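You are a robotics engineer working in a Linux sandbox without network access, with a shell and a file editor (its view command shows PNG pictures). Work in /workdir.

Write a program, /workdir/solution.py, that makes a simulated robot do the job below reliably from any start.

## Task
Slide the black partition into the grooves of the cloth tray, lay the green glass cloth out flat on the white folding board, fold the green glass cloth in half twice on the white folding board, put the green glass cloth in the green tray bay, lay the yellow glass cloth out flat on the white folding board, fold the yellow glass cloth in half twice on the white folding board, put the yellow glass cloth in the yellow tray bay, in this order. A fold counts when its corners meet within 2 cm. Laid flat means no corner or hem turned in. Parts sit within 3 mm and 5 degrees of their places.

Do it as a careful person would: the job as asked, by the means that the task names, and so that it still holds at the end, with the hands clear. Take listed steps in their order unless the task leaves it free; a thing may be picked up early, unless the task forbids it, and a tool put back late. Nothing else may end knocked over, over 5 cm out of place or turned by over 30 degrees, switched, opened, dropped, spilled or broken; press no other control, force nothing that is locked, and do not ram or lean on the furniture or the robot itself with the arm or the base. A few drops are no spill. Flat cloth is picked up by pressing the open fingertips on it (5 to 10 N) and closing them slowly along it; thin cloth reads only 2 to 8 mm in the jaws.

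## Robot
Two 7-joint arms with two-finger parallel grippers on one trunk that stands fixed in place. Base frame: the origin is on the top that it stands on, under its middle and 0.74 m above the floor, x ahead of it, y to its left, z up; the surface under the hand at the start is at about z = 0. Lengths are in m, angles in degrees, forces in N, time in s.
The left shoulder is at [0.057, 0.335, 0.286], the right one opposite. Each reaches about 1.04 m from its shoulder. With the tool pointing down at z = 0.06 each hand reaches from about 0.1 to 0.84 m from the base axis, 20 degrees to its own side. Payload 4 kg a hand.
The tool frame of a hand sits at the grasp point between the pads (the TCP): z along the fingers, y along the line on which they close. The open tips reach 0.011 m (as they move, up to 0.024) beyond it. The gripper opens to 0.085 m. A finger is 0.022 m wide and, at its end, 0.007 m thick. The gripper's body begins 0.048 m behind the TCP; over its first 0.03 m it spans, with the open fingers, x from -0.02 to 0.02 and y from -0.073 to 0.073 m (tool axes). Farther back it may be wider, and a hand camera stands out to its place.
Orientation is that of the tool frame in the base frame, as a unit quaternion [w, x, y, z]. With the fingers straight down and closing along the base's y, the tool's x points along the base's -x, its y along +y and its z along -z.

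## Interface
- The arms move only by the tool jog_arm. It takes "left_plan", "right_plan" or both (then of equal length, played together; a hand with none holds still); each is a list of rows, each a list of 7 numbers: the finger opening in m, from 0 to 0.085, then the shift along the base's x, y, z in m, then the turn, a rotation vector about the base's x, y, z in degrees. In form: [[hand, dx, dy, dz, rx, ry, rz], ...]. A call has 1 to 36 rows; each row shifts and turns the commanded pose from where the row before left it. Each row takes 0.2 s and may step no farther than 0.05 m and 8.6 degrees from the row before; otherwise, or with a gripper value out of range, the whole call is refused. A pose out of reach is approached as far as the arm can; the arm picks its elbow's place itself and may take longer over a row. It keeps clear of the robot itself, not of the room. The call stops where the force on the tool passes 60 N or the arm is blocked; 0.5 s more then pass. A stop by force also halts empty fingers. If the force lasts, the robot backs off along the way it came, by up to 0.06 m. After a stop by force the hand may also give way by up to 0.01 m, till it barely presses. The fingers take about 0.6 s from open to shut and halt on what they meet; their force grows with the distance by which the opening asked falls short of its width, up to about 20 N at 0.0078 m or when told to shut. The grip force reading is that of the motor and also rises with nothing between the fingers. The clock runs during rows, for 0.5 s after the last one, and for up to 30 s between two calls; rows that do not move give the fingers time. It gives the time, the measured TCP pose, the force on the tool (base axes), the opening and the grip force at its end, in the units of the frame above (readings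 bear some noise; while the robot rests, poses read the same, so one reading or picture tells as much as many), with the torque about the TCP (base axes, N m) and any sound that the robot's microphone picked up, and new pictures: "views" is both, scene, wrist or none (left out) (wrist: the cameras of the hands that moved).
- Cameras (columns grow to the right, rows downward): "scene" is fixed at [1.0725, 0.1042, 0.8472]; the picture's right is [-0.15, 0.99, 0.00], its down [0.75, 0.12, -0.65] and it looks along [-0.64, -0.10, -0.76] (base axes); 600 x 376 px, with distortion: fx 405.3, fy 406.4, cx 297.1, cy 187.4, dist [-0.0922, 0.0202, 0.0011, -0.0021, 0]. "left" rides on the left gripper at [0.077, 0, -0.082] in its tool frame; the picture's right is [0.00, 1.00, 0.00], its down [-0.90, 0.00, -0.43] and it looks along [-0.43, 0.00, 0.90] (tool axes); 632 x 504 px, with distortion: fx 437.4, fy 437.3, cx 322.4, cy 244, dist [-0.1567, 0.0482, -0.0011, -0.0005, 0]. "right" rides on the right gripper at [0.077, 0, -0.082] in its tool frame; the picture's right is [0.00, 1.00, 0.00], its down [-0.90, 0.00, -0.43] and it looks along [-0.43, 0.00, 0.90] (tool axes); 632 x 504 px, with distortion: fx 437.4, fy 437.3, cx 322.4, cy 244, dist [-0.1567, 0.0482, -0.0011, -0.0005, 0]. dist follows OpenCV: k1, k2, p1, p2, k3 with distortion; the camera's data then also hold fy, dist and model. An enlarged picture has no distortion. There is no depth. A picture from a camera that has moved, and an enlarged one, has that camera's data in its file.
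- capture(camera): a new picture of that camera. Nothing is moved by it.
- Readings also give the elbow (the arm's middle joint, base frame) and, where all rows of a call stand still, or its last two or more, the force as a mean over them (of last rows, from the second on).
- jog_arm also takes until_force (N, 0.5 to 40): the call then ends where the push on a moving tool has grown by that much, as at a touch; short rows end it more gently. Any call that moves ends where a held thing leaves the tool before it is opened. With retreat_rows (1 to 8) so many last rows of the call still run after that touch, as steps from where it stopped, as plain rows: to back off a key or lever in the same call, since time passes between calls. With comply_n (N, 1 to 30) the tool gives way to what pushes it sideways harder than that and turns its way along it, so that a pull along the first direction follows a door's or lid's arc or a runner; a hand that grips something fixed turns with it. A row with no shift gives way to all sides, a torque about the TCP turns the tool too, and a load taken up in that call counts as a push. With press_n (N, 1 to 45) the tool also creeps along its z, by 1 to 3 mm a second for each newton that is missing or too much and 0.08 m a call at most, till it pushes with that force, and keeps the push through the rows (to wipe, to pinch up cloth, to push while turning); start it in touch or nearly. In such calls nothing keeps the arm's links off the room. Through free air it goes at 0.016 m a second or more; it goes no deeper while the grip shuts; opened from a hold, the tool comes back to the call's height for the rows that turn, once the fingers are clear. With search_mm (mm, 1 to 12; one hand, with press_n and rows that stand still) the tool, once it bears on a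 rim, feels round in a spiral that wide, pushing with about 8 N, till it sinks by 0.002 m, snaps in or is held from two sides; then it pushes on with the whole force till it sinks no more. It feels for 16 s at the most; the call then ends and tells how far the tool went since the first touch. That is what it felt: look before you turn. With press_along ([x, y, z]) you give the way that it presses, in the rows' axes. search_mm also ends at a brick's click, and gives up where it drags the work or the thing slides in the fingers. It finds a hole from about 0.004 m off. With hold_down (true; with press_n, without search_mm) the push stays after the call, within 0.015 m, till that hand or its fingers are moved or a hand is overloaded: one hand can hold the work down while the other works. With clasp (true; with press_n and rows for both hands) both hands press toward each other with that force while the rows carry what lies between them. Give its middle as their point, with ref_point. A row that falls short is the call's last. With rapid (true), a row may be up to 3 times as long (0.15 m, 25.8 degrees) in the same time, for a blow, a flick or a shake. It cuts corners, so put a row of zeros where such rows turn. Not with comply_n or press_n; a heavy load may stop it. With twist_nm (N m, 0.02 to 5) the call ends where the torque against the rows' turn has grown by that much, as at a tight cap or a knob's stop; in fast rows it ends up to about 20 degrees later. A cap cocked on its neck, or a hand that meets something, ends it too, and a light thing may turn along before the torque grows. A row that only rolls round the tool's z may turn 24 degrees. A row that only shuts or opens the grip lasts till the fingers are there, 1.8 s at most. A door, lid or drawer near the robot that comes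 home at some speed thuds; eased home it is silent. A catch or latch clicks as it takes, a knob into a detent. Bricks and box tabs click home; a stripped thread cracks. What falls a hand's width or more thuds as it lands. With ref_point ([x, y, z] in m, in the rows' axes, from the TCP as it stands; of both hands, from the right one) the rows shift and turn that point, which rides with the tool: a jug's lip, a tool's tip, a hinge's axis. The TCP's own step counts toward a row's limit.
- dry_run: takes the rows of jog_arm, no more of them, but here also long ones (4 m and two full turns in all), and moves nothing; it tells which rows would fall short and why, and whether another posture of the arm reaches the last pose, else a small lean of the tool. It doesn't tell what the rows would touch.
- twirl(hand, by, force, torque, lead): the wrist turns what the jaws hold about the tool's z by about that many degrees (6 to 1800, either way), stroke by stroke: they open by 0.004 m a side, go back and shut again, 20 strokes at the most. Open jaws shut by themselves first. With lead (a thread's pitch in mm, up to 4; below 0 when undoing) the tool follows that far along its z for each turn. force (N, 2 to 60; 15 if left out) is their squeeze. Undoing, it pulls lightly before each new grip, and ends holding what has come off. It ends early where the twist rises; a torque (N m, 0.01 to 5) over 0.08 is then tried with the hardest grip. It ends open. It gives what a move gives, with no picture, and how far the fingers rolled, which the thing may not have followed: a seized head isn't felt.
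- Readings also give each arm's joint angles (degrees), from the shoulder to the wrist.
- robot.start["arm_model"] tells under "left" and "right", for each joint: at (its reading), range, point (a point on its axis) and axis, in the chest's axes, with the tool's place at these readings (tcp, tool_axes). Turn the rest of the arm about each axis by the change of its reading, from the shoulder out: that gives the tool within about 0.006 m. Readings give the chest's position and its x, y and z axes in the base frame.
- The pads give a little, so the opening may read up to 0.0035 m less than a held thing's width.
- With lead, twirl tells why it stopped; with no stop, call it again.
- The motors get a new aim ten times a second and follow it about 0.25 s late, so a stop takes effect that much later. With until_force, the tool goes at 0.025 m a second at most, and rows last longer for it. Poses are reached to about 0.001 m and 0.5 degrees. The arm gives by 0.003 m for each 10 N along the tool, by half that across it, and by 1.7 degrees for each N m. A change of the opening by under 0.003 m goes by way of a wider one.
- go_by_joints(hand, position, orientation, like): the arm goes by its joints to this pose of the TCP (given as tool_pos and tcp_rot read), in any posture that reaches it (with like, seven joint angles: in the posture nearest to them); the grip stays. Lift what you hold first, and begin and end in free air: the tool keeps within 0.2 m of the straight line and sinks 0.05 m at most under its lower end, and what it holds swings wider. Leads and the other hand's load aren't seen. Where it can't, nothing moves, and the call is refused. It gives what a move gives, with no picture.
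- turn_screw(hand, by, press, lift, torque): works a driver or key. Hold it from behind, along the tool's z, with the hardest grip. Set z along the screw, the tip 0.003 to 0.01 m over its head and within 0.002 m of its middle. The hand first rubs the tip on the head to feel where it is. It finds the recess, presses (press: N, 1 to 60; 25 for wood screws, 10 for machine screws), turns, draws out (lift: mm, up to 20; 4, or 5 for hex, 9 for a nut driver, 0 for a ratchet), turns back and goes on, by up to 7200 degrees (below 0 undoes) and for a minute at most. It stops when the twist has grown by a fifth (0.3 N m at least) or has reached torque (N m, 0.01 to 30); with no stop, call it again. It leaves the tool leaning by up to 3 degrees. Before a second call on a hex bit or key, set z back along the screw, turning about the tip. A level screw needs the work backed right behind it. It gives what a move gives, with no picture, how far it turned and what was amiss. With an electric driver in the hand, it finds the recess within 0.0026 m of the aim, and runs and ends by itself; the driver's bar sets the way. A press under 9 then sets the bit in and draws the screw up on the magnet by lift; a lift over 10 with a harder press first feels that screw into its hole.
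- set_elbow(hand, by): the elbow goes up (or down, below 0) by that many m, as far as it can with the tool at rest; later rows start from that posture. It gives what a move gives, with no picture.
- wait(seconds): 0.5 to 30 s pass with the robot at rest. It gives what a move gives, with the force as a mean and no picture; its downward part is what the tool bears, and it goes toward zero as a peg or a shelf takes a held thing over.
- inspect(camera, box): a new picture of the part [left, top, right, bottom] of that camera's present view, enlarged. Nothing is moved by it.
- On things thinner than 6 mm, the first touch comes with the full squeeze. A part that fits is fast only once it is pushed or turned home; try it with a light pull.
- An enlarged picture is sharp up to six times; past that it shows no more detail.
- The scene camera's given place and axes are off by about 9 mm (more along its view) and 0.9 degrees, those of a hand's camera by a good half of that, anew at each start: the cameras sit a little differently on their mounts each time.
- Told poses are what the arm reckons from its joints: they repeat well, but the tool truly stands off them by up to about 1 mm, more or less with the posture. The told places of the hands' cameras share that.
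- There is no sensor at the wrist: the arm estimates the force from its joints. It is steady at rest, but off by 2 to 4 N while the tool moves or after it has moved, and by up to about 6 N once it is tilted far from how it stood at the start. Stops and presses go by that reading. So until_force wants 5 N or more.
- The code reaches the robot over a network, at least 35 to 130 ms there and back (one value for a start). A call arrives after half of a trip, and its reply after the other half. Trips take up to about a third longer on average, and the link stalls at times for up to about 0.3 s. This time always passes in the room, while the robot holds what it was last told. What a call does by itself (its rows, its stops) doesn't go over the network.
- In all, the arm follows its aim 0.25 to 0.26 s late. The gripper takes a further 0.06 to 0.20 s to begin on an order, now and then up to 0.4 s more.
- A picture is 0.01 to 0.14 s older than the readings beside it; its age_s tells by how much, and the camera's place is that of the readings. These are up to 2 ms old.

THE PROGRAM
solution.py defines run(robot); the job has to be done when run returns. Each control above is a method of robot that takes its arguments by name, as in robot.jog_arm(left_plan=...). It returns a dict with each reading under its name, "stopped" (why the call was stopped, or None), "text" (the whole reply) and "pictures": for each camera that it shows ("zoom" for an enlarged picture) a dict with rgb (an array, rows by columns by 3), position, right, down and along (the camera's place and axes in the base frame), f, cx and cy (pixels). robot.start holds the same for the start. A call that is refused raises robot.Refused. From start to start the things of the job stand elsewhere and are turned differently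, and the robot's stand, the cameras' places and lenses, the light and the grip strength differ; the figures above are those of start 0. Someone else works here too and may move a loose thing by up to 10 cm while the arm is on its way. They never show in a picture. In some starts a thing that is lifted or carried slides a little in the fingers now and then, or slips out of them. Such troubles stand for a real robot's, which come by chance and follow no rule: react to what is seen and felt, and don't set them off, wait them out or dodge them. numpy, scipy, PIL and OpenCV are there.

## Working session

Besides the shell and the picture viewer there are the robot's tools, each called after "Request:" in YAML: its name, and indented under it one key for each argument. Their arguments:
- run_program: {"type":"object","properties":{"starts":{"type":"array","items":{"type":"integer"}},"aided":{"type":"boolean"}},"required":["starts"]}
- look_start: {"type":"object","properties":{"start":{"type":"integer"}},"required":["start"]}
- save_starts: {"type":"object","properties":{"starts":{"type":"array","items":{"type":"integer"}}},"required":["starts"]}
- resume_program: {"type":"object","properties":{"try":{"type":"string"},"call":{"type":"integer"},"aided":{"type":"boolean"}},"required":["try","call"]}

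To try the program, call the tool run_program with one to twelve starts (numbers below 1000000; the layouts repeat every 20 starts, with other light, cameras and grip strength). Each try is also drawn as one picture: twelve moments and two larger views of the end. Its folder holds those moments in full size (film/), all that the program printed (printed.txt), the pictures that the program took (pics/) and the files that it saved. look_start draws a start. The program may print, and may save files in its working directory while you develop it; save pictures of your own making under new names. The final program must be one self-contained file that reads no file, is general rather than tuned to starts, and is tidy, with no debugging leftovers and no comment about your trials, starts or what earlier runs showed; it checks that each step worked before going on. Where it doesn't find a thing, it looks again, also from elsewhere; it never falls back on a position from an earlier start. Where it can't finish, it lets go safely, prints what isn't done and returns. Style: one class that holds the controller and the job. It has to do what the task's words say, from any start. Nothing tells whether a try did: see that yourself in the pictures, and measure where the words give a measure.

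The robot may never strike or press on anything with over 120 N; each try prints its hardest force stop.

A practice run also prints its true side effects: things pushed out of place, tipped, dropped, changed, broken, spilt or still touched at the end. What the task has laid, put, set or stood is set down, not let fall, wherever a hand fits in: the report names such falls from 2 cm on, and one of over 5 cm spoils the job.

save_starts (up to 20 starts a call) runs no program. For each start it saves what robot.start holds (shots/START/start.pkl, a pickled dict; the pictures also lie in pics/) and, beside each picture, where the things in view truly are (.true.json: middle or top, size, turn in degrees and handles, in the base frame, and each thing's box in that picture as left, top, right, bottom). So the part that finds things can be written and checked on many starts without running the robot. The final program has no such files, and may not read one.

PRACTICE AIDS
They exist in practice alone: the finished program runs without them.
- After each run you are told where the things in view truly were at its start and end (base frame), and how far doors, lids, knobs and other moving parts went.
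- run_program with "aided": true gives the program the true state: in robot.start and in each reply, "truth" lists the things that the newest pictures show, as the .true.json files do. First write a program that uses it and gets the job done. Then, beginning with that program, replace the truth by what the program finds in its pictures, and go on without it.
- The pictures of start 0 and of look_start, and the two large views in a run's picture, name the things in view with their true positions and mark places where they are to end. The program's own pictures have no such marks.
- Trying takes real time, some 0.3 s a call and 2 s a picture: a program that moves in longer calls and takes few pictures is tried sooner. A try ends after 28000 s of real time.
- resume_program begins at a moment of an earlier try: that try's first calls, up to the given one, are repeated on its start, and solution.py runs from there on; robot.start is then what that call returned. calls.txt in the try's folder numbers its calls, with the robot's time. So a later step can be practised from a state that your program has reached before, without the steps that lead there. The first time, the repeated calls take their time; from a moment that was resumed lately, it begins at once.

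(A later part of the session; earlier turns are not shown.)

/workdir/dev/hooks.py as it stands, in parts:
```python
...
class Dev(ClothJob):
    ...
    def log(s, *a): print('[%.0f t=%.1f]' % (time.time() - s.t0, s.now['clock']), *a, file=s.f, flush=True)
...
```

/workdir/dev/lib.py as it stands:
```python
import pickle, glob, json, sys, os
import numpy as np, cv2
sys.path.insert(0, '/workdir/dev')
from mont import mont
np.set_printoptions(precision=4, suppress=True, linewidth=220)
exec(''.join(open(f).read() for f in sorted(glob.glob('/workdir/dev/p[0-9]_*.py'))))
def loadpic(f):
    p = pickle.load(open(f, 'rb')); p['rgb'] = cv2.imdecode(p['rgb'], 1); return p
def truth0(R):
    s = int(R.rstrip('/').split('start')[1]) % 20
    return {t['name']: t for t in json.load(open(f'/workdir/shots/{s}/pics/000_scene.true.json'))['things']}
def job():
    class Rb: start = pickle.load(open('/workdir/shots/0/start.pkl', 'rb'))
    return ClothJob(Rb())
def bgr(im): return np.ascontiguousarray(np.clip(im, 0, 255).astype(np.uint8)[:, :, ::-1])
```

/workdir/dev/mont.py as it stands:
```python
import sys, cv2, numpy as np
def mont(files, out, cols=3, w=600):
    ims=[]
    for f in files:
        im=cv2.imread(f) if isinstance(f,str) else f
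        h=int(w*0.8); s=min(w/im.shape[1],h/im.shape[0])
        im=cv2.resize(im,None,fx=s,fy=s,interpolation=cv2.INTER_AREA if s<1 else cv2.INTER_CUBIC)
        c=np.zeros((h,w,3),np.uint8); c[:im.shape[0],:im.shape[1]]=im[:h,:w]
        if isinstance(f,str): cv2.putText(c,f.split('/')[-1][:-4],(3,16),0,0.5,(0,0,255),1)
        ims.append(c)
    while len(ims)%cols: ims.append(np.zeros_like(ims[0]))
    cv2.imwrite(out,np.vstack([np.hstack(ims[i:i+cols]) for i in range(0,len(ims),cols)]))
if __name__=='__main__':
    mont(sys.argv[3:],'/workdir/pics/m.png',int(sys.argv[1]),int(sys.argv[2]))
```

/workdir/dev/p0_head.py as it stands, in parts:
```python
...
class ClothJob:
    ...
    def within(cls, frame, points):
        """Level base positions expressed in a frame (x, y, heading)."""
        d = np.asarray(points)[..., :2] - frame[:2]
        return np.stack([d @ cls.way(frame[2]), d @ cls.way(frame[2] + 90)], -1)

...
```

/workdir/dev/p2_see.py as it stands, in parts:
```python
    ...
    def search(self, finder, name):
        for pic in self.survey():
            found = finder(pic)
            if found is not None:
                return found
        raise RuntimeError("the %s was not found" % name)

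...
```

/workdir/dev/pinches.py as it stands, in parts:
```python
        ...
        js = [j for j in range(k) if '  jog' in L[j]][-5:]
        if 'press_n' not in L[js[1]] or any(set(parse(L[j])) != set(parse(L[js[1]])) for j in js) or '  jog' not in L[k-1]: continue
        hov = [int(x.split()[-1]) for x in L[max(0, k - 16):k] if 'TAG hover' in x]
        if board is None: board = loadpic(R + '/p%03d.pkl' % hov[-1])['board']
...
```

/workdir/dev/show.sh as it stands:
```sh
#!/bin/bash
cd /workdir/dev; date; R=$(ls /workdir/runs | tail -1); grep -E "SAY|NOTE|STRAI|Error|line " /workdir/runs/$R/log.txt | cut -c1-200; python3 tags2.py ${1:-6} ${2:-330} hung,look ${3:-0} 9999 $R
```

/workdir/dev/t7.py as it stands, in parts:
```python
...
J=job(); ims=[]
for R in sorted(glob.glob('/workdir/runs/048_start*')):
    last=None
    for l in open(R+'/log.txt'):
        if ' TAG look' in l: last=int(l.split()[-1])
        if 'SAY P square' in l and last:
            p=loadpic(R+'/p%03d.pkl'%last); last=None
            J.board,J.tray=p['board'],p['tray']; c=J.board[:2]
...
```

Request:
resume_program:
  try: "038_start130"
  call: 137
  aided: true

```text
start 130: the program ran to its end; ended at 299 s after 55 calls; force stops 0; side effects: none; picture: runs/050_start130/film.png
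truly, at the start (base frame, m): partition middle [0.27, 0.13, 0.03], turned 90.0 degrees; green glass cloth middle [0.563, -0.243, 0.016], its own corners [[0.557, -0.265, 0.001], [0.67, -0.226, 0.001], [0.556, -0.242, 0.003], [0.548, -0.232, 0.003]], 35% lying open; white folding board top [0.485, 0.105, 0.005], turned 90.0 degrees; green tray bay top [0.564, 0.415, 0.004], turned 90.0 degrees; yellow glass cloth middle [0.297, -0.211, 0.014], its own corners [[0.212, -0.188, 0.003], [0.322, -0.142, 0.001], [0.221, -0.256, 0.001], [0.202, -0.173, 0.001]], 30% lying open; yellow tray bay top [0.376, 0.415, 0.004], turned 90.0 degrees; cloth tray middle [0.47, 0.415, 0.018], turned 90.0 degrees
truly, at the end (base frame, m): partition middle [0.47, 0.416, 0.034], turned 90.0 degrees; green glass cloth middle [0.563, -0.243, 0.016], its own corners [[0.557, -0.265, 0.001], [0.67, -0.226, 0.001], [0.556, -0.242, 0.003], [0.548, -0.232, 0.003]], 35% lying open; white folding board top [0.485, 0.105, 0.005], turned 90.0 degrees; green tray bay top [0.564, 0.415, 0.004], turned 90.0 degrees; yellow glass cloth middle [0.537, 0.045, 0.011], its own corners [[0.603, 0.114, 0.013], [0.593, 0.115, 0.006], [0.611, 0.113, 0.006], [0.6, 0.103, 0.009]], 29% lying open; yellow tray bay top [0.376, 0.415, 0.004], turned 90.0 degrees; cloth tray middle [0.47, 0.415, 0.018], turned 90.0 degrees
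```

```bash
cd /workdir/dev; ./show.sh 4 480 260
```

```text
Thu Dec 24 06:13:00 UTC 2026
[4 t=231.9] SAY y 0.99/1.0 [270 276 271 274] [1 1 1 2] [0.6 1.  1.  1. ] in [-4, -4, -4, -1]
[5 t=231.9] SAY P square 0:(149 -132 6) 1:(134 144 7) 2:(-148 137 6) 3:(-128 -135 6) |
[5 t=231.9] SAY line [1.2 2.4] 93.3
[38 t=243.2] SAY pinch l2.4 r2.4
[47 t=244.4] SAY P ridge 0:(112 -132 6) 1:(90 147 8) 2:(-99 141 6) 3:(-85 -130 7) | l(-6 135 57)o2.4 r(9 -121 56)o2.4
[49 t=244.4] SAY mis l [-5.9  5.1]
[51 t=244.4] SAY mis r [ 6.5 12.4]
[64 t=247.2] SAY P turned 0:(132 -148 44) 1:(123 131 44) 2:(125 138 49) 3:(111 -131 49) | l(131 129 164)o2.4 r(129 -130 164)o2.4
[99 t=251.8] SAY P laid 0:(119 -146 6) 1:(118 134 11) 2:(114 141 6) 3:(117 -132 6) | l(-0 130 15)o2.4 r(0 -130 15)o2.4
[112 t=255.0] SAY P released 0:(119 -144 6) 1:(118 135 12) 2:(115 142 7) 3:(116 -131 6) | l(-31 131 68)o22.4 r(-30 -131 68)o22.4
[123 t=258.2] STRAIGHTEN go_ r
[125 t=263.2] SAY y 0.49/0.53
[127 t=263.2] SAY P strip 0:(119 -144 6) 1:(118 135 12) 2:(115 142 7) 3:(116 -131 6) |
[127 t=263.2] SAY fold1 [139 286] [[-3, 13, 0], [3, -7, 5]]
[127 t=263.2] SAY line [119.3  -4.9] -0.3
[156 t=272.2] SAY P pressed 0:(115 -145 6) 1:(111 136 10) 2:(107 142 6) 3:(112 -132 6) | l(98 -4 9)o58.0 r(16 -4 14)o38.1
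[180 t=275.5] SAY P pressed 0:(126 -122 8) 1:(131 111 9) 2:(125 123 6) 3:(120 -114 6) | l(101 -6 7)o11.6 r(18 -5 13)o10.0
[224 t=283.2] SAY pinch l4.1 r3.2
[234 t=284.5] SAY P ridge 0:(119 -102 8) 1:(126 93 10) 2:(122 105 6) 3:(113 -95 6) | l(98 -5 55)o4.1 r(13 -4 59)o3.2
[236 t=284.5] SAY mis l [10.1  2.6]
[281 t=290.4] SAY P turned 0:(142 1 45) 1:(104 -3 51) 2:(106 4 43) 3:(131 -7 50) | l(129 -16 164)o4.1 r(130 -104 171)o3.2
[330 t=295.5] SAY P laid 0:(120 10 12) 1:(107 12 6) 2:(125 9 6) 3:(116 -1 9) | l(0 -15 15)o4.1 r(1 -103 20)o3.2
[345 t=298.3] SAY P released 0:(118 10 13) 1:(108 11 6) 2:(126 9 6) 3:(115 -1 9) | l(-39 -15 61)o21.9 r(-35 -142 53)o21.9
[345 t=298.3] SAY fold2 -> True
[345 t=298.3] SAY fold2  max 18 [[-9, 4, -2], [9, 2, -2], [-2, -8, 1], [1, 3, 5]]
[345 t=298.3] SAY END
```

View /workdir/pics/m.png

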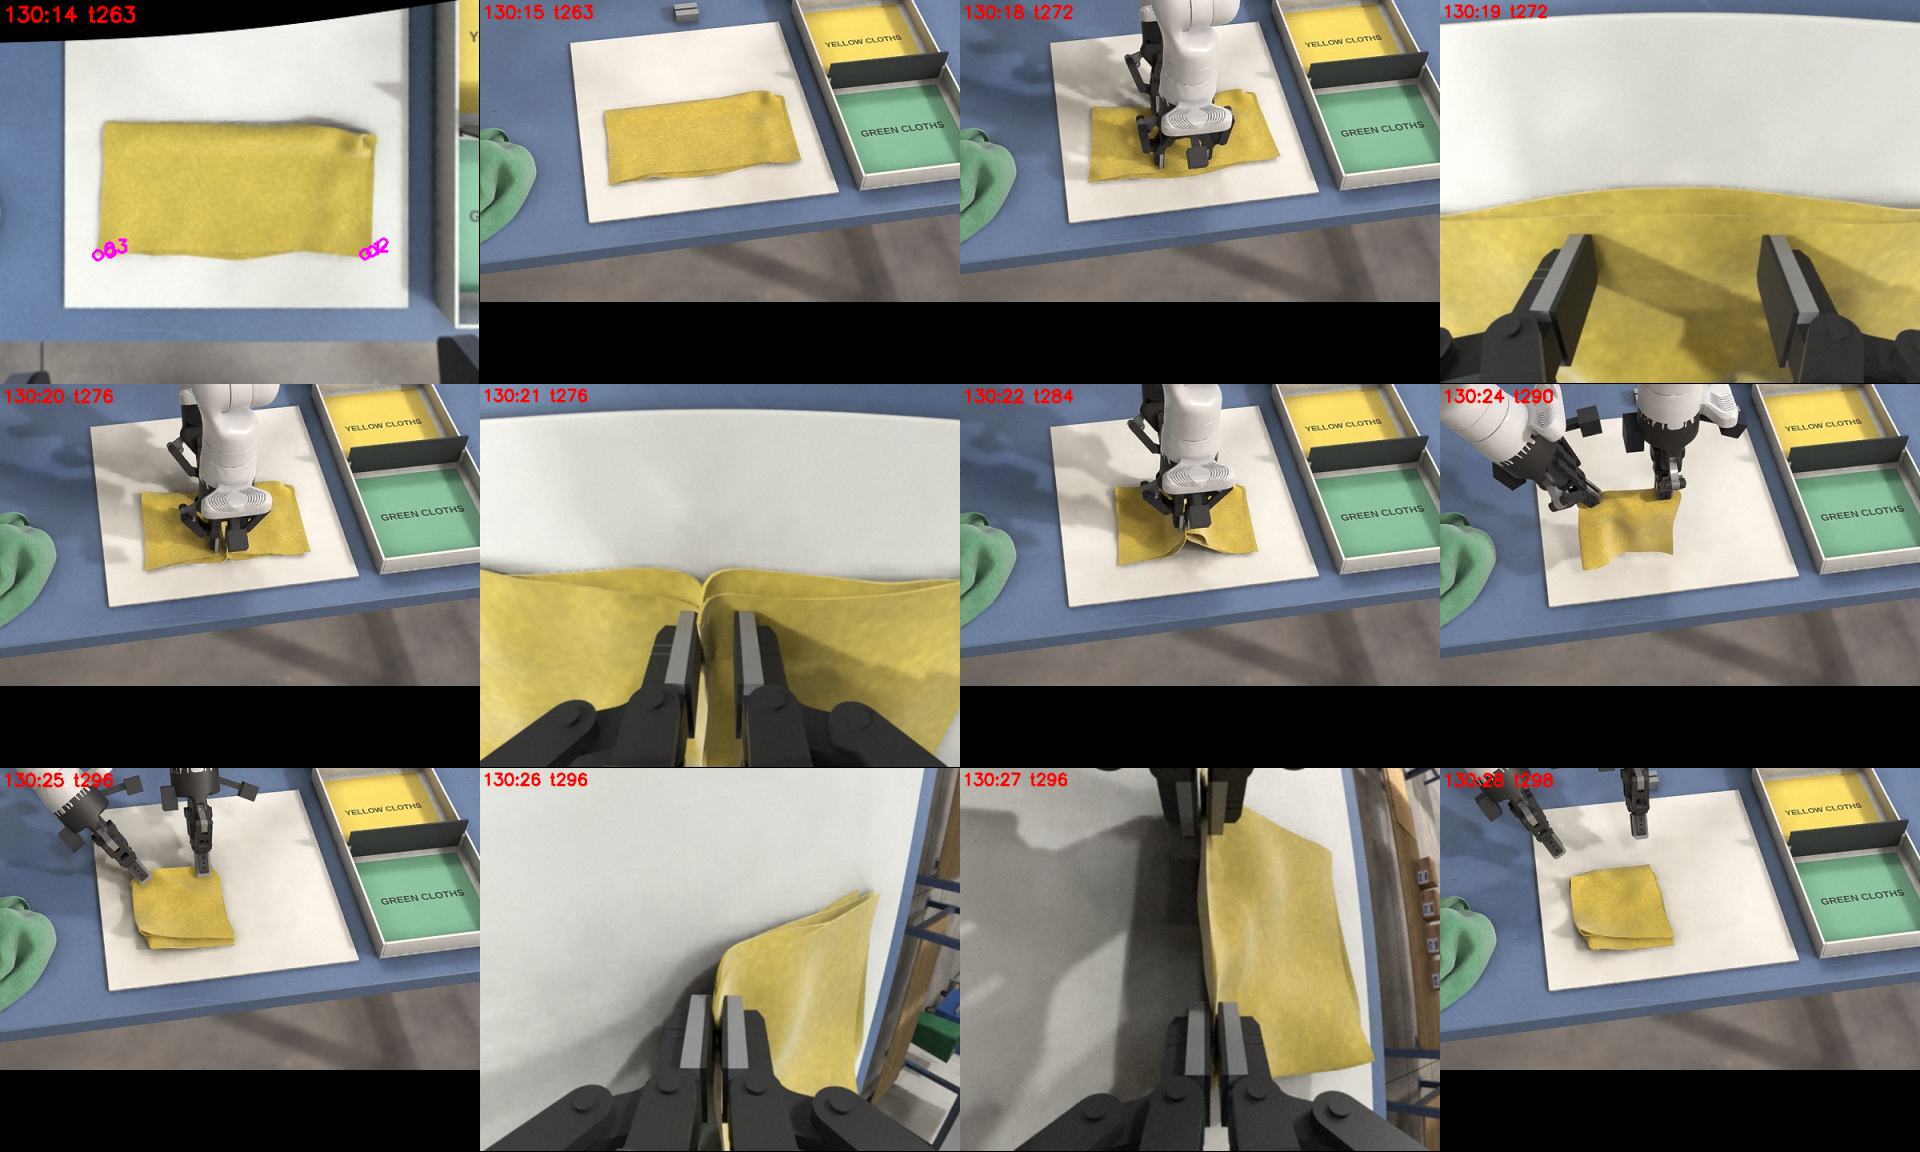

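```bash
cd /workdir/dev; cat > t8.py <<'EOF'
from lib import *
import re
J=job(); ims=[]; n=0; rows=[]
for R in sorted(glob.glob('/workdir/runs/048_start*')):
    hov=[]; press=None
    for l in open(R+'/log.txt'):
        if ' TAG hover' in l: hov.append(int(l.split()[-1]))
        if "'press_n'" in l: press=l
        m=re.search(r't=([\d.]+)\] SAY (pinch|MISS) (.*)',l)
        if m and press and "'press_n': 6.0" in press:
            hs=re.findall(r"\('(\w)', \[(.*?)\], 'F', \[(.*?)\], 'o', ([\d.e-]+), 'T', \[(.*?)\]",press)
            ops=dict((x[0],float(x[1:])) for x in m[3].split())
            for i,(h,p,F,o,T) in enumerate(hs):
                if h not in ops or len(hov)<len(hs): continue
                pic=loadpic(R+'/p%03d.pkl'%hov[-len(hs)+i]); p=np.array(eval(p)); b=J.within(pic['board'],p)*1000
                miss=ops[h]<1.55; rows.append((miss,np.hypot(*p[4:]),np.abs(b).max(),p[2]))
                if miss and ops[h]<20:
                    print(R[-3:],m[1],h,'o',ops[h],'at',np.int32(b),'z %.0f yaw %.0f lean %.0f %.0f'%(p[2]*1000,*p[3:]),'F',F,'og %.1f'%(1000*float(o)),'T',T)
                    im=bgr(pic['rgb']); cv2.putText(im,'%s t%s %s'%(R[-3:],m[1],h),(3,30),0,1.1,(0,0,255),2); ims.append(im)
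            press=None
r=np.array(rows); print(len(r),r[:,0].mean())
for lo,hi in((0,3),(3,10),(10,18),(18,40)): k=(r[:,1]>=lo)&(r[:,1]<hi); print('lean',lo,k.sum(),r[k,0].mean())
for lo,hi in((0,130),(130,155),(155,200),(200,900)): k=(r[:,2]>=lo)&(r[:,2]<hi); print('out',lo,k.sum(),r[k,0].mean())
mont(ims[:40],'/workdir/pics/m.png',8,240)
EOF
python3 t8.py
```

```text
129 279.3 l o 0.0 at [ 21 -51] z 31 yaw 110 lean -0 -0 F -3.2, 1.0, 11.8 og 16.8 T -0.09, -0.19, -0.05
129 372.1 r o 0.0 at [49 90] z 31 yaw -294 lean 2 3 F 3.0, 0.1, 10.4 og 16.5 T -0.29, 0.04, 0.2
200 432.4 l o 0.0 at [91 75] z 31 yaw 203 lean 0 -0 F -2.7, 1.6, 8.8 og 16.4 T 0.05, -0.42, 0.17
200 488.8 l o 0.0 at [ 33 110] z 31 yaw 216 lean 0 -0 F -3.2, 2.7, 11.8 og 16.4 T 0.18, -0.13, 0.1
201 789.6 r o 0.0 at [ 132 -101] z 31 yaw -138 lean 1 0 F 1.6, -2.8, 9.1 og 16.4 T -0.01, -0.01, -0.11
205 223.2 r o 1.2 at [ 17 -32] z 30 yaw -192 lean 1 0 F 1.7, -0.5, 8.1 og 16.1 T 0.1, 0.12, 0.04
205 731.2 r o 0.0 at [37 12] z 32 yaw -83 lean -5 4 F 0.2, 0.0, 7.4 og 15.6 T 0.14, -0.24, 0.04
205 783.7 r o 0.0 at [36 11] z 31 yaw -82 lean -3 4 F 2.5, 0.3, 8.5 og 13.9 T 0.04, -0.15, 0.09
206 255.8 r o 1.3 at [ 62 -18] z 33 yaw -100 lean 0 0 F 1.5, 0.3, 6.9 og 14.0 T -0.14, -0.2, 0.07
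206 277.0 r o 1.3 at [ 99 -26] z 33 yaw -86 lean 0 3 F 1.2, 0.6, 10.5 og 14.4 T -0.16, -0.08, 0.05
206 298.3 l o 0.0 at [122 -18] z 31 yaw 96 lean -5 -3 F 3.1, -0.1, 6.7 og 15.5 T 0.03, 0.17, -0.04
206 322.7 l o 0.0 at [158 -22] z 30 yaw 79 lean -2 -1 F 3.8, -0.6, 7.1 og 14.0 T 0.07, 0.22, -0.08
206 347.3 r o 0.0 at [175 -35] z 33 yaw -95 lean 2 19 F -0.2, -0.8, 8.3 og 16.4 T -0.04, 0.0, 0.02
206 476.5 r o 0.0 at [  95 -107] z 33 yaw -136 lean 1 0 F -0.1, -1.4, 10.4 og 14.0 T -0.06, -0.18, -0.03
206 501.7 r o 1.3 at [ 131 -104] z 32 yaw -128 lean 0 -0 F 0.2, -1.9, 7.0 og 14.0 T 0.27, -0.36, 0.01
206 562.4 r o 1.3 at [105 -99] z 32 yaw -134 lean 0 0 F -1.0, -1.6, 8.3 og 14.8 T 0.06, -0.37, 0.05
206 582.9 r o 1.3 at [ 122 -107] z 33 yaw -137 lean 1 0 F 0.5, -1.6, 10.0 og 15.5 T 0.08, -0.06, 0.07
206 751.6 l o 0.0 at [-43  82] z 30 yaw 229 lean 0 0 F -1.2, 1.7, 10.5 og 15.5 T -0.02, 0.3, 0.07
206 773.5 l o 1.5 at [-89 105] z 30 yaw 234 lean -0 0 F -2.6, 1.4, 12.3 og 14.4 T 0.02, 0.25, 0.0
206 795.2 l o 0.0 at [-100   85] z 30 yaw 234 lean -0 0 F -1.6, 1.2, 14.2 og 14.0 T 0.2, 0.41, 0.04
208 135.0 l o 0.0 at [ 87 -86] z 32 yaw 142 lean 0 -0 F -2.8, -2.9, 7.4 og 16.3 T 0.05, 0.01, 0.02
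208 205.9 l o 0.0 at [ 24 -51] z 59 yaw 105 lean 3 -2 F -15.8, -1.5, 16.7 og 16.1 T -0.81, -2.36, -0.62
208 229.5 r o 0.7 at [ 19 -57] z 32 yaw -80 lean 3 5 F -1.8, -1.3, 8.6 og 16.1 T -0.09, 0.27, -0.07
208 253.7 l o 0.0 at [29  6] z 32 yaw 74 lean 1 -1 F -0.8, -0.6, 10.5 og 16.8 T 0.0, -0.21, 0.07
208 277.8 l o 1.2 at [-22  21] z 31 yaw 81 lean 0 -0 F -2.0, -0.6, 12.4 og 17.7 T -0.07, -0.12, 0.06
211 503.5 r o 1.2 at [  98 -106] z 31 yaw -135 lean 1 0 F -0.2, -2.2, 7.6 og 14.8 T 0.35, -0.14, -0.15
211 528.9 r o 1.2 at [ 109 -115] z 31 yaw -129 lean 0 -0 F -1.0, -2.1, 9.0 og 14.0 T 0.15, -0.01, -0.08
216 183.7 l o 0.7 at [175  30] z 30 yaw 114 lean 0 -0 F 1.0, -0.9, 10.3 og 14.3 T 0.11, 0.04, -0.05
216 299.1 l o 0.0 at [39 27] z 30 yaw 82 lean -0 0 F -4.6, 0.0, 11.7 og 14.3 T -0.04, -0.12, -0.14
216 327.9 l o 1.0 at [-11  35] z 31 yaw 82 lean 0 0 F -2.8, -0.3, 13.0 og 14.3 T 0.1, 0.11, -0.06
216 350.7 r o 0.0 at [-57  33] z 32 yaw -98 lean 2 12 F -3.0, -1.3, 9.2 og 13.3 T -0.19, -0.17, -0.04
216 378.3 l o 0.0 at [-65  45] z 31 yaw 74 lean 0 0 F -2.8, 1.6, 15.3 og 14.7 T 0.03, 0.14, -0.08
216 398.1 l o 0.0 at [-115   47] z 32 yaw 86 lean 1 10 F -2.9, 0.1, 10.0 og 16.1 T -0.04, 0.21, -0.04
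216 650.5 r o 1.0 at [100 -67] z 31 yaw -131 lean 0 -0 F -0.6, -3.2, 8.8 og 11.9 T 0.17, -0.16, -0.2
268 0.12686567164179105
lean 0 226 0.10619469026548672
lean 3 21 0.38095238095238093
lean 10 16 0.0625
lean 18 5 0.2
out 0 225 0.1288888888888889
out 130 23 0.08695652173913043
out 155 4 0.75
out 200 16 0.0
```

View /workdir/pics/m.png

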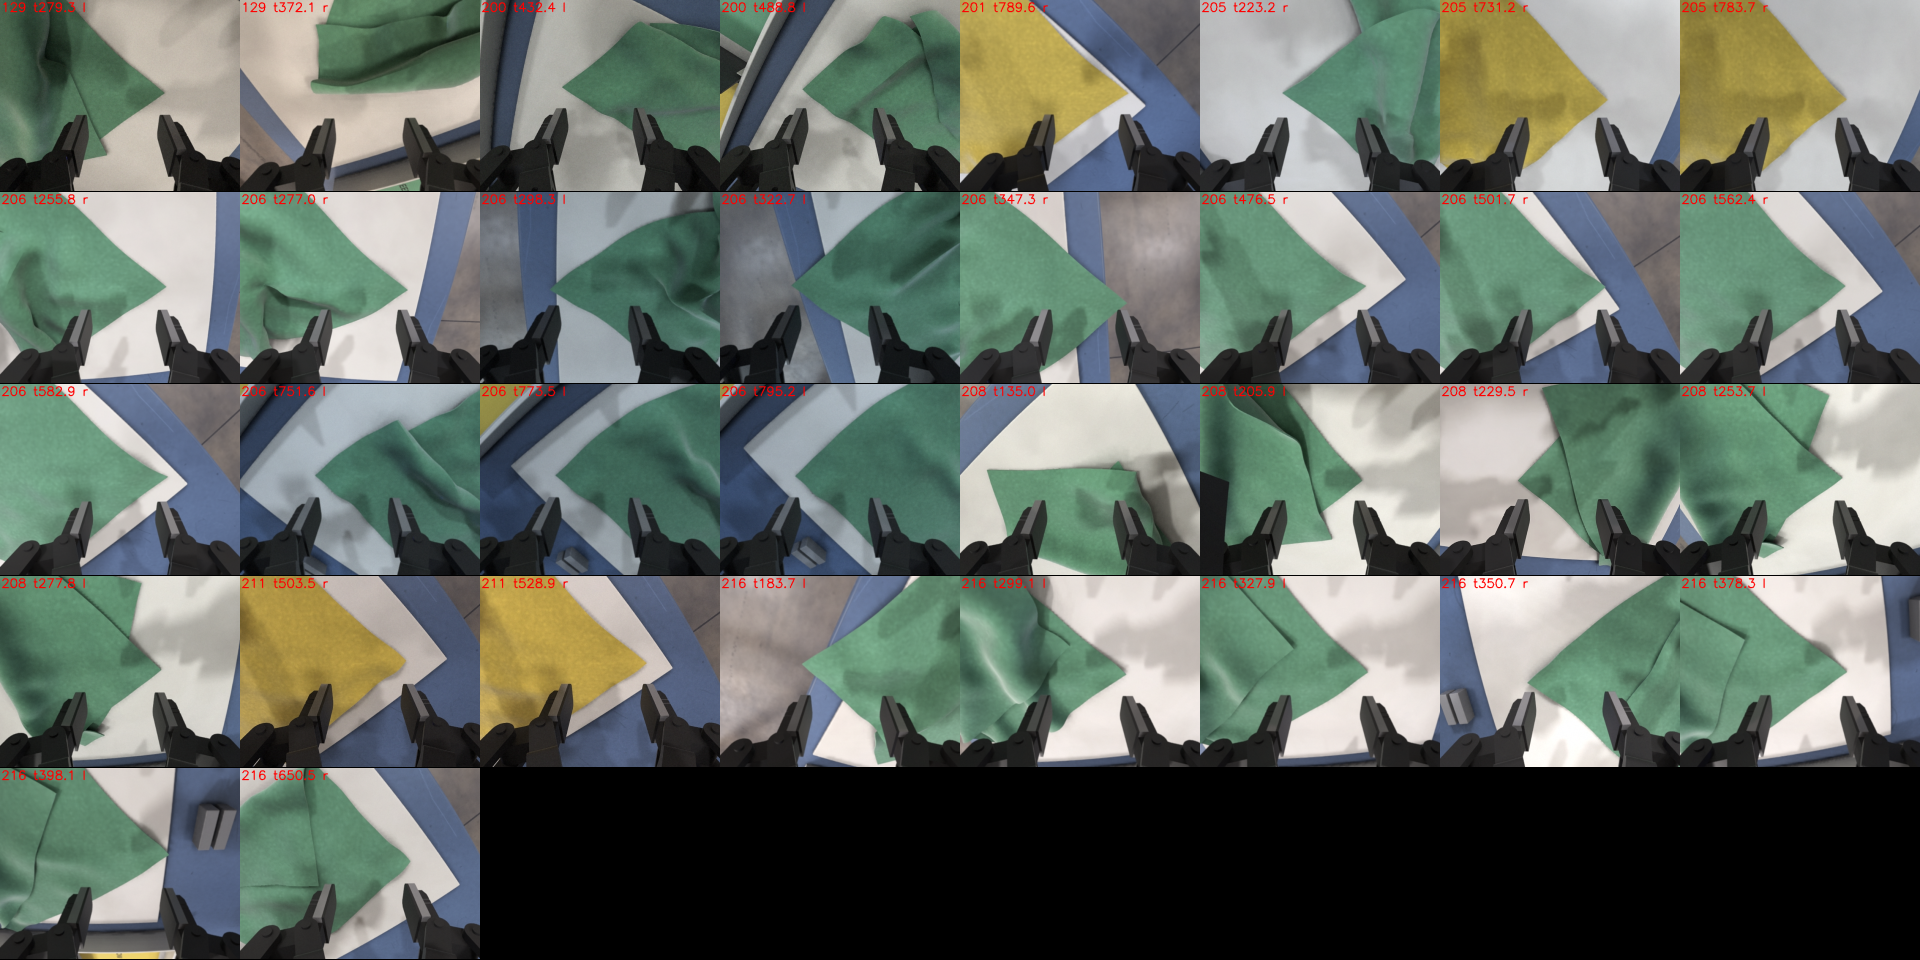

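```bash
cd /workdir/dev; grep -E "SAY|NOTE|fit|until_force" /workdir/runs/048_start203/log.txt | awk '{t=$2; sub(/t=/,"",t); sub(/\]/,"",t); if (t+0<200 && t+0>40) print}' | cut -c1-215 | head -60
```

```text
[172 t=58.2] fit [-0.0036 -0.0083  0.0188  0.0039  0.0044 -0.011 ] 0.81
[172 t=58.2] SAY calib True board [-0.1 -1.2] tray [-0.2 -1.6] edge 0.213 overseen True
[176 t=58.2] fit [ 0.5196  0.4135 -0.0908] 0.92
[188 t=66.4] fit [ 0.3195  0.129  -0.05    0.03    0.     -0.    ] 0.86
[190 t=66.4] fit [ 0.3     0.1284  0.0893  0.0017 58.5776 -0.2113] 0.23
[190 t=66.4] SAY plate [ 0.3195  0.129  -0.05  ] standing 0.86 [0.32, 0.13, 0.03]
[198 t=73.3]   jog 1 {'until_force': 8} ('l', [0.319, 0.129, 0.053, 90.162, -0.081, -0.081], 'F', [-0.5, -1.5, 0.9], 'o', 0.0505, 'T', [0.2, 0.07, 0.02], 'j', [10, 35, -37, 126, 43, 30, 9], 'el', [0.3, 0.29, 0.63])
[217 t=83.6] fit [0.0031 0.0041 0.1386] 0.53
[219 t=83.6] fit [ 0.5196  0.4135 -0.0902] 0.92
[228 t=87.6] fit [ 0.5195  0.414  -0.0664] 1.0
[233 t=91.0] NOTE ["stopped in row 6 (left hand): the force on the tool changed by as much as was asked; the commanded pose now lies on the row's line, as far along as the tool got"]
[233 t=91.0]   jog 8 {'until_force': 10} ('l', [0.52, 0.412, 0.073, 89.919, 0.162, -0.324], 'F', [-0.1, 0.7, 1.2], 'o', 0.0026, 'T', [-0.08, 0.1, -0.09], 'j', [-37, 46, -44, 99, 40, 50, 65], 'el', [0.3, 0.52, 0.58])
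[235 t=92.2] SAY slid False 0.0026
[249 t=99.5] fit [-0.0003  0.0011 -7.6487] 0.51
[251 t=99.5] fit [ 0.52    0.41   -0.1707] 0.92
[259 t=103.6] fit [ 0.5198  0.4134 -0.1375] 1.0
[264 t=106.9] NOTE ["stopped in row 6 (left hand): the force on the tool changed by as much as was asked; the commanded pose now lies on the row's line, as far along as the tool got"]
[264 t=106.9]   jog 8 {'until_force': 10} ('l', [0.519, 0.409, 0.071, 90.244, -0.097, 7.703], 'F', [-0.5, -1.2, 0.2], 'o', 0.0026, 'T', [0.17, 0.06, 0.13], 'j', [-29, 44, -38, 100, 45, 51, 57], 'el', [0.31, 0.48, 0.
[266 t=108.1] SAY slid False 0.0026
[280 t=116.2] fit [ 0.0002 -0.0015  7.9164] 0.53
[282 t=116.2] fit [ 0.5203  0.4135 -0.185 ] 0.91
[291 t=121.0] fit [ 0.52    0.4139 -0.1485] 1.0
[296 t=124.5] NOTE ["stopped in row 6 (left hand): the force on the tool changed by as much as was asked; the commanded pose now lies on the row's line, as far along as the tool got"]
[296 t=124.5]   jog 8 {'until_force': 10} ('l', [0.52, 0.409, 0.072, 90.162, 0.163, -0.486], 'F', [-2.1, -0.2, 1.6], 'o', 0.0026, 'T', [0.02, -0.28, -0.02], 'j', [-36, 46, -43, 99, 39, 50, 65], 'el', [0.3, 0.52, 0.5
[298 t=125.6] SAY slid False 0.0026
[313 t=132.9] fit [-0.0001  0.0022 -9.4956] 0.5
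[315 t=132.9] fit [ 0.5203  0.4135 -0.1808] 0.91
[325 t=136.9] fit [ 0.5155  0.4135 -0.5855] 1.0
[331 t=139.9] NOTE ["stopped in row 3 (left hand): the force on the tool changed by as much as was asked; the commanded pose now lies on the row's line, as far along as the tool got"]
[331 t=139.9]   jog 8 {'until_force': 10} ('l', [0.515, 0.409, 0.082, 89.268, 0.387, 9.733], 'F', [0.7, -0.5, 0.0], 'o', 0.0033, 'T', [0.12, -0.02, -0.01], 'j', [-27, 42, -37, 102, 45, 52, 56], 'el', [0.31, 0.47, 0.
[333 t=140.9] SAY slid False 0.0026
[333 t=140.9] SAY partition False [0.514, 0.359, 0.08]
[341 t=145.7] NOTE ["stopped in row 7 (left hand): the force on the tool changed by as much as was asked; the commanded pose now lies on the row's line, as far along as the tool got"]
[341 t=145.7]   jog 22 {'until_force': 6} ('l', [0.535, 0.133, 0.082, 89.109, 0.244, 0.079], 'F', [-1.1, -0.7, 1.1], 'o', 0.0026, 'T', [0.08, -0.04, -0.2], 'j', [0, 49, -40, 89, 37, 55, 39], 'el', [0.37, 0.34, 0.56]
[348 t=148.8] fit [ 0.5091  0.4041 -0.0396] 0.41
[362 t=156.3] fit [  0.4476   0.287  -89.9331   0.03    -0.       0.    ] 0.3
[363 t=156.3] fit [  0.391    0.2685 -90.2768   0.0075  80.918    0.292 ] 0.18
[376 t=164.0] fit [ 0.533   0.083  -1.0901  0.03   -0.     -0.    ] 0.76
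[377 t=164.0] fit [ 0.5086  0.0772 -1.006  -0.0053 64.7827 -0.2551] 0.39
[377 t=164.0] SAY plate [ 0.533   0.083  -1.0901] standing 0.76 [0.535, 0.085, 0.035]
[386 t=171.4]   jog 1 {'until_force': 8} ('l', [0.533, 0.084, 0.052, 88.703, -0.002, -0.162], 'F', [-0.5, 0.6, 0.0], 'o', 0.0505, 'T', [-0.12, 0.06, 0.07], 'j', [19, 47, -13, 86, 12, 47, 54], 'el', [0.35, 0.23, 0.57
[404 t=181.3] fit [0.003  0.0062 0.1996] 0.49
[406 t=181.3] fit [ 0.5091  0.3984 -0.2909] 0.61
[415 t=185.5] fit [ 0.509   0.412  -0.2488] 0.42
[421 t=189.3] NOTE ["stopped in row 6 (left hand): the force on the tool changed by as much as was asked; the commanded pose now lies on the row's line, as far along as the tool got"]
[421 t=189.3]   jog 8 {'until_force': 10} ('l', [0.509, 0.408, 0.068, 89.838, -0.081, 0.243], 'F', [0.4, -0.7, 0.1], 'o', 0.0033, 'T', [0.3, 0.09, 0.08], 'j', [-19, 38, -13, 102, 13, 40, 88], 'el', [0.3, 0.42, 0.62]
[424 t=190.5] SAY slid False 0.0033
[443 t=198.5] fit [-0.0019  0.0048 11.1325] 0.6
[445 t=198.5] fit [ 0.5092  0.404  -0.063 ] 0.43
```

```bash
cd /workdir/dev; R=/workdir/runs/048_start203; awk '{t=$2; sub(/t=/,"",t); sub(/\]/,"",t); if (t+0<101 && t+0>72) print}' $R/log.txt | cut -c1-150; python3 - <<'EOF'
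from lib import *
ims=[]
for f in sorted(glob.glob('/workdir/runs/048_start203/p*.pkl')):
    p=loadpic(f)
    if 70<p['clock']<118 and p['camera']!='scene':
        t=[x for x in p['truth'] if x['name'].startswith('partition')]
        print(f[-8:],p['clock'],p['camera'],t[0] if t else None,p['poses']['left'])
        im=bgr(p['rgb']); cv2.putText(im,'%.0f %s'%(p['clock'],p['camera']),(3,30),0,1,(0,0,255),2); ims.append(im)
mont(ims,'/workdir/pics/m.png',3,632)
EOF
for d in /workdir/runs/04[38]_start*; do echo -n "${d##*/} "; grep -E "fit \[" $d/log.txt | awk '{t=$2; sub(/t=/,"",t); sub(/\]/,"",t); if (t+0>70 && t+0<135) print}' | grep -E "fit \[ *-?0\.0[0-9]* +-?0\.0" | cut -d']' -f2- | tr '\n' ';'; grep -c "slid False" $d/log.txt; done
```

```text
[198 t=73.3]   jog 1 {'until_force': 8} ('l', [0.319, 0.129, 0.053, 90.162, -0.081, -0.081], 'F', [-0.5, -1.5, 0.9], 'o', 0.0505, 'T', [0.2, 0.07, 0.0
[200 t=75.1]   jog 4 {} ('l', [0.319, 0.13, 0.054, 90.162, 0.324, 0.0], 'F', [-0.5, 0.1, 0.8], 'o', 0.0026, 'T', [-0.08, -0.01, -0.19], 'j', [10, 35, 
[202 t=76.2]   jog 3 {} ('l', [0.319, 0.129, 0.086, 90.162, 0.243, 0.081], 'F', [0.0, -0.2, 0.2], 'o', 0.0026, 'T', [-0.04, 0.1, -0.07], 'j', [6, 31, 
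[206 t=78.4]   jog 7 {} ('l', [0.536, 0.134, 0.095, 90.0, -0.324, 0.162], 'F', [-0.8, 0.1, -0.7], 'o', 0.0026, 'T', [-0.04, 0.04, -0.14], 'j', [-1, 48
[210 t=81.1]   jog 10 {'rapid': True} ('r', [0.381, 0.097, 0.213, -4.728, 28.16, 0.112], 'F', [-0.2, 1.9, 2.5], 'o', 0.0851, 'T', [-0.13, 0.18, -0.01]
[213 t=81.1]   pic 23 right
[217 t=83.6]   jog 8 {'rapid': True} ('r', [0.36, -0.422, 0.26, -90.324, -0.081, 0.081], 'F', [-0.7, 2.0, 1.8], 'o', 0.0851, 'T', [-0.08, 0.0, 0.04], 
[217 t=83.6] fit [0.0031 0.0041 0.1386] 0.53
[219 t=83.6]   pic 24 scene
[219 t=83.6] fit [ 0.5196  0.4135 -0.0902] 0.92
[221 t=85.0]   jog 1 {} ('l', [0.536, 0.134, 0.114, 90.0, -0.162, 0.162], 'F', [-0.3, -0.7, -1.5], 'o', 0.0026, 'T', [0.02, 0.07, -0.03], 'j', [-1, 47
[225 t=87.6]   jog 10 {} ('l', [0.52, 0.412, 0.1, 89.838, -0.162, 0.0], 'F', [-1.4, -0.5, -0.1], 'o', 0.0026, 'T', [0.21, -0.17, -0.1], 'j', [-38, 44,
[227 t=87.6]   pic 25 left
[228 t=87.6] fit [ 0.5195  0.414  -0.0664] 1.0
[230 t=89.2]   jog 2 {} ('l', [0.52, 0.41, 0.09, 89.919, 0.162, -0.324], 'F', [-1.3, -0.2, -0.3], 'o', 0.0026, 'T', [0.02, -0.05, -0.06], 'j', [-38, 4
[233 t=91.0] NOTE ["stopped in row 6 (left hand): the force on the tool changed by as much as was asked; the commanded pose now lies on the row's line
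[233 t=91.0]   jog 8 {'until_force': 10} ('l', [0.52, 0.412, 0.073, 89.919, 0.162, -0.324], 'F', [-0.1, 0.7, 1.2], 'o', 0.0026, 'T', [-0.08, 0.1, -0.0
[235 t=92.2]   jog 3 {} ('l', [0.519, 0.412, 0.11, 89.919, 0.162, -0.324], 'F', [-0.6, -0.3, -1.3], 'o', 0.0026, 'T', [-0.02, -0.12, -0.07], 'j', [-39
[235 t=92.2] SAY slid False 0.0026
[238 t=94.5]   jog 8 {} ('l', [0.535, 0.133, 0.095, 89.514, 0.081, 0.081], 'F', [-0.3, 0.0, -0.6], 'o', 0.0026, 'T', [-0.04, 0.09, -0.05], 'j', [-1, 4
[243 t=97.1]   jog 10 {'rapid': True} ('r', [0.381, 0.098, 0.214, -4.959, 27.913, 0.181], 'F', [2.1, 1.1, 1.6], 'o', 0.0851, 'T', [-0.01, 0.46, 0.13],
[244 t=97.1]   pic 26 right
[248 t=99.5]   jog 8 {'rapid': True} ('r', [0.36, -0.421, 0.26, -90.0, 0.0, 0.324], 'F', [-0.1, 1.2, 2.3], 'o', 0.0851, 'T', [-0.07, -0.03, 0.06], 'j'
[249 t=99.5] fit [-0.0003  0.0011 -7.6487] 0.51
[250 t=99.5]   pic 27 scene
[251 t=99.5] fit [ 0.52    0.41   -0.1707] 0.92
p023.pkl 81.1 right {'name': 'partition', 'centre': [0.536, 0.136, 0.071], 'size': [0.19, 0.003, 0.06], 'yaw': 90.0, 'tilt': 0, 'foot_top_z': [0.04, 0.101]} [ 0.5356  0.1346  0.0945 90.     -0.3242  0.1621]
p025.pkl 87.6 left {'name': 'partition', 'centre': [0.52, 0.413, 0.077], 'size': [0.19, 0.003, 0.06], 'yaw': 90.0, 'tilt': 0, 'foot_top_z': [0.047, 0.107]} [ 0.5198  0.4119  0.1004 89.8379 -0.1621  0.0002]
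p026.pkl 97.1 right {'name': 'partition', 'centre': [0.536, 0.134, 0.072], 'size': [0.19, 0.003, 0.06], 'yaw': 89.0, 'tilt': 7, 'foot_top_z': [0.03, 0.114]} [ 0.5352  0.1332  0.0952 89.5138  0.0814  0.0807]
p028.pkl 103.6 left {'name': 'partition', 'centre': [0.52, 0.415, 0.076], 'size': [0.19, 0.003, 0.06], 'yaw': 90.0, 'tilt': 0, 'foot_top_z': [0.046, 0.107]} [ 0.5195  0.4103  0.0991 89.5939  0.1084  7.7032]
p029.pkl 113.8 right {'name': 'partition', 'centre': [0.535, 0.136, 0.073], 'size': [0.19, 0.003, 0.06], 'yaw': 90.0, 'tilt': 1, 'foot_top_z': [0.041, 0.105]} [ 0.535   0.1346  0.0949 89.6758  0.0005  0.1621]
043_start130 0
048_start129  fit [-0.0001  0.0003 -0.0909] 0.75;0
048_start200  fit [0.0003 0.0001 0.1075] 0.75;0
048_start201  fit [0.0003 0.0001 0.3164] 0.74;0
048_start202  fit [ 0.0006  0.0015 -0.2785] 0.82;0
048_start203  fit [0.0031 0.0041 0.1386] 0.53; fit [-0.0003  0.0011 -7.6487] 0.51; fit [ 0.0002 -0.0015  7.9164] 0.53; fit [-0.0001  0.0022 -9.4956] 0.5;8
048_start204  fit [-0.0002 -0.0008  0.0526] 0.89;0
048_start205  fit [-0.0009  0.0008 -0.0759] 0.75;0
048_start206  fit [0.0021 0.0059 0.1453] 0.5;0
048_start207  fit [ 0.0009 -0.0026  0.0023 -0.0077  0.0065 -0.005   0.0007  0.0058 -0.0067 -0.0096  0.0007  0.0025  0.5352  0.1051 -0.044   0.5207  0.4141 -0.0748  0.3494  0.3581  0.1595  0.1696] 0.99; fit [-0.0129  0.0041  0.0297 -0.0111 -0.0043 -0.0062] 0.62;0
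048_start208  fit [ 0.0008  0.0015 -0.1017] 0.75;0
048_start211  fit [-0.0002 -0.0142  0.2396] 0.94;0
048_start216  fit [-0.0011 -0.0003 -0.4532] 0.54;0
```

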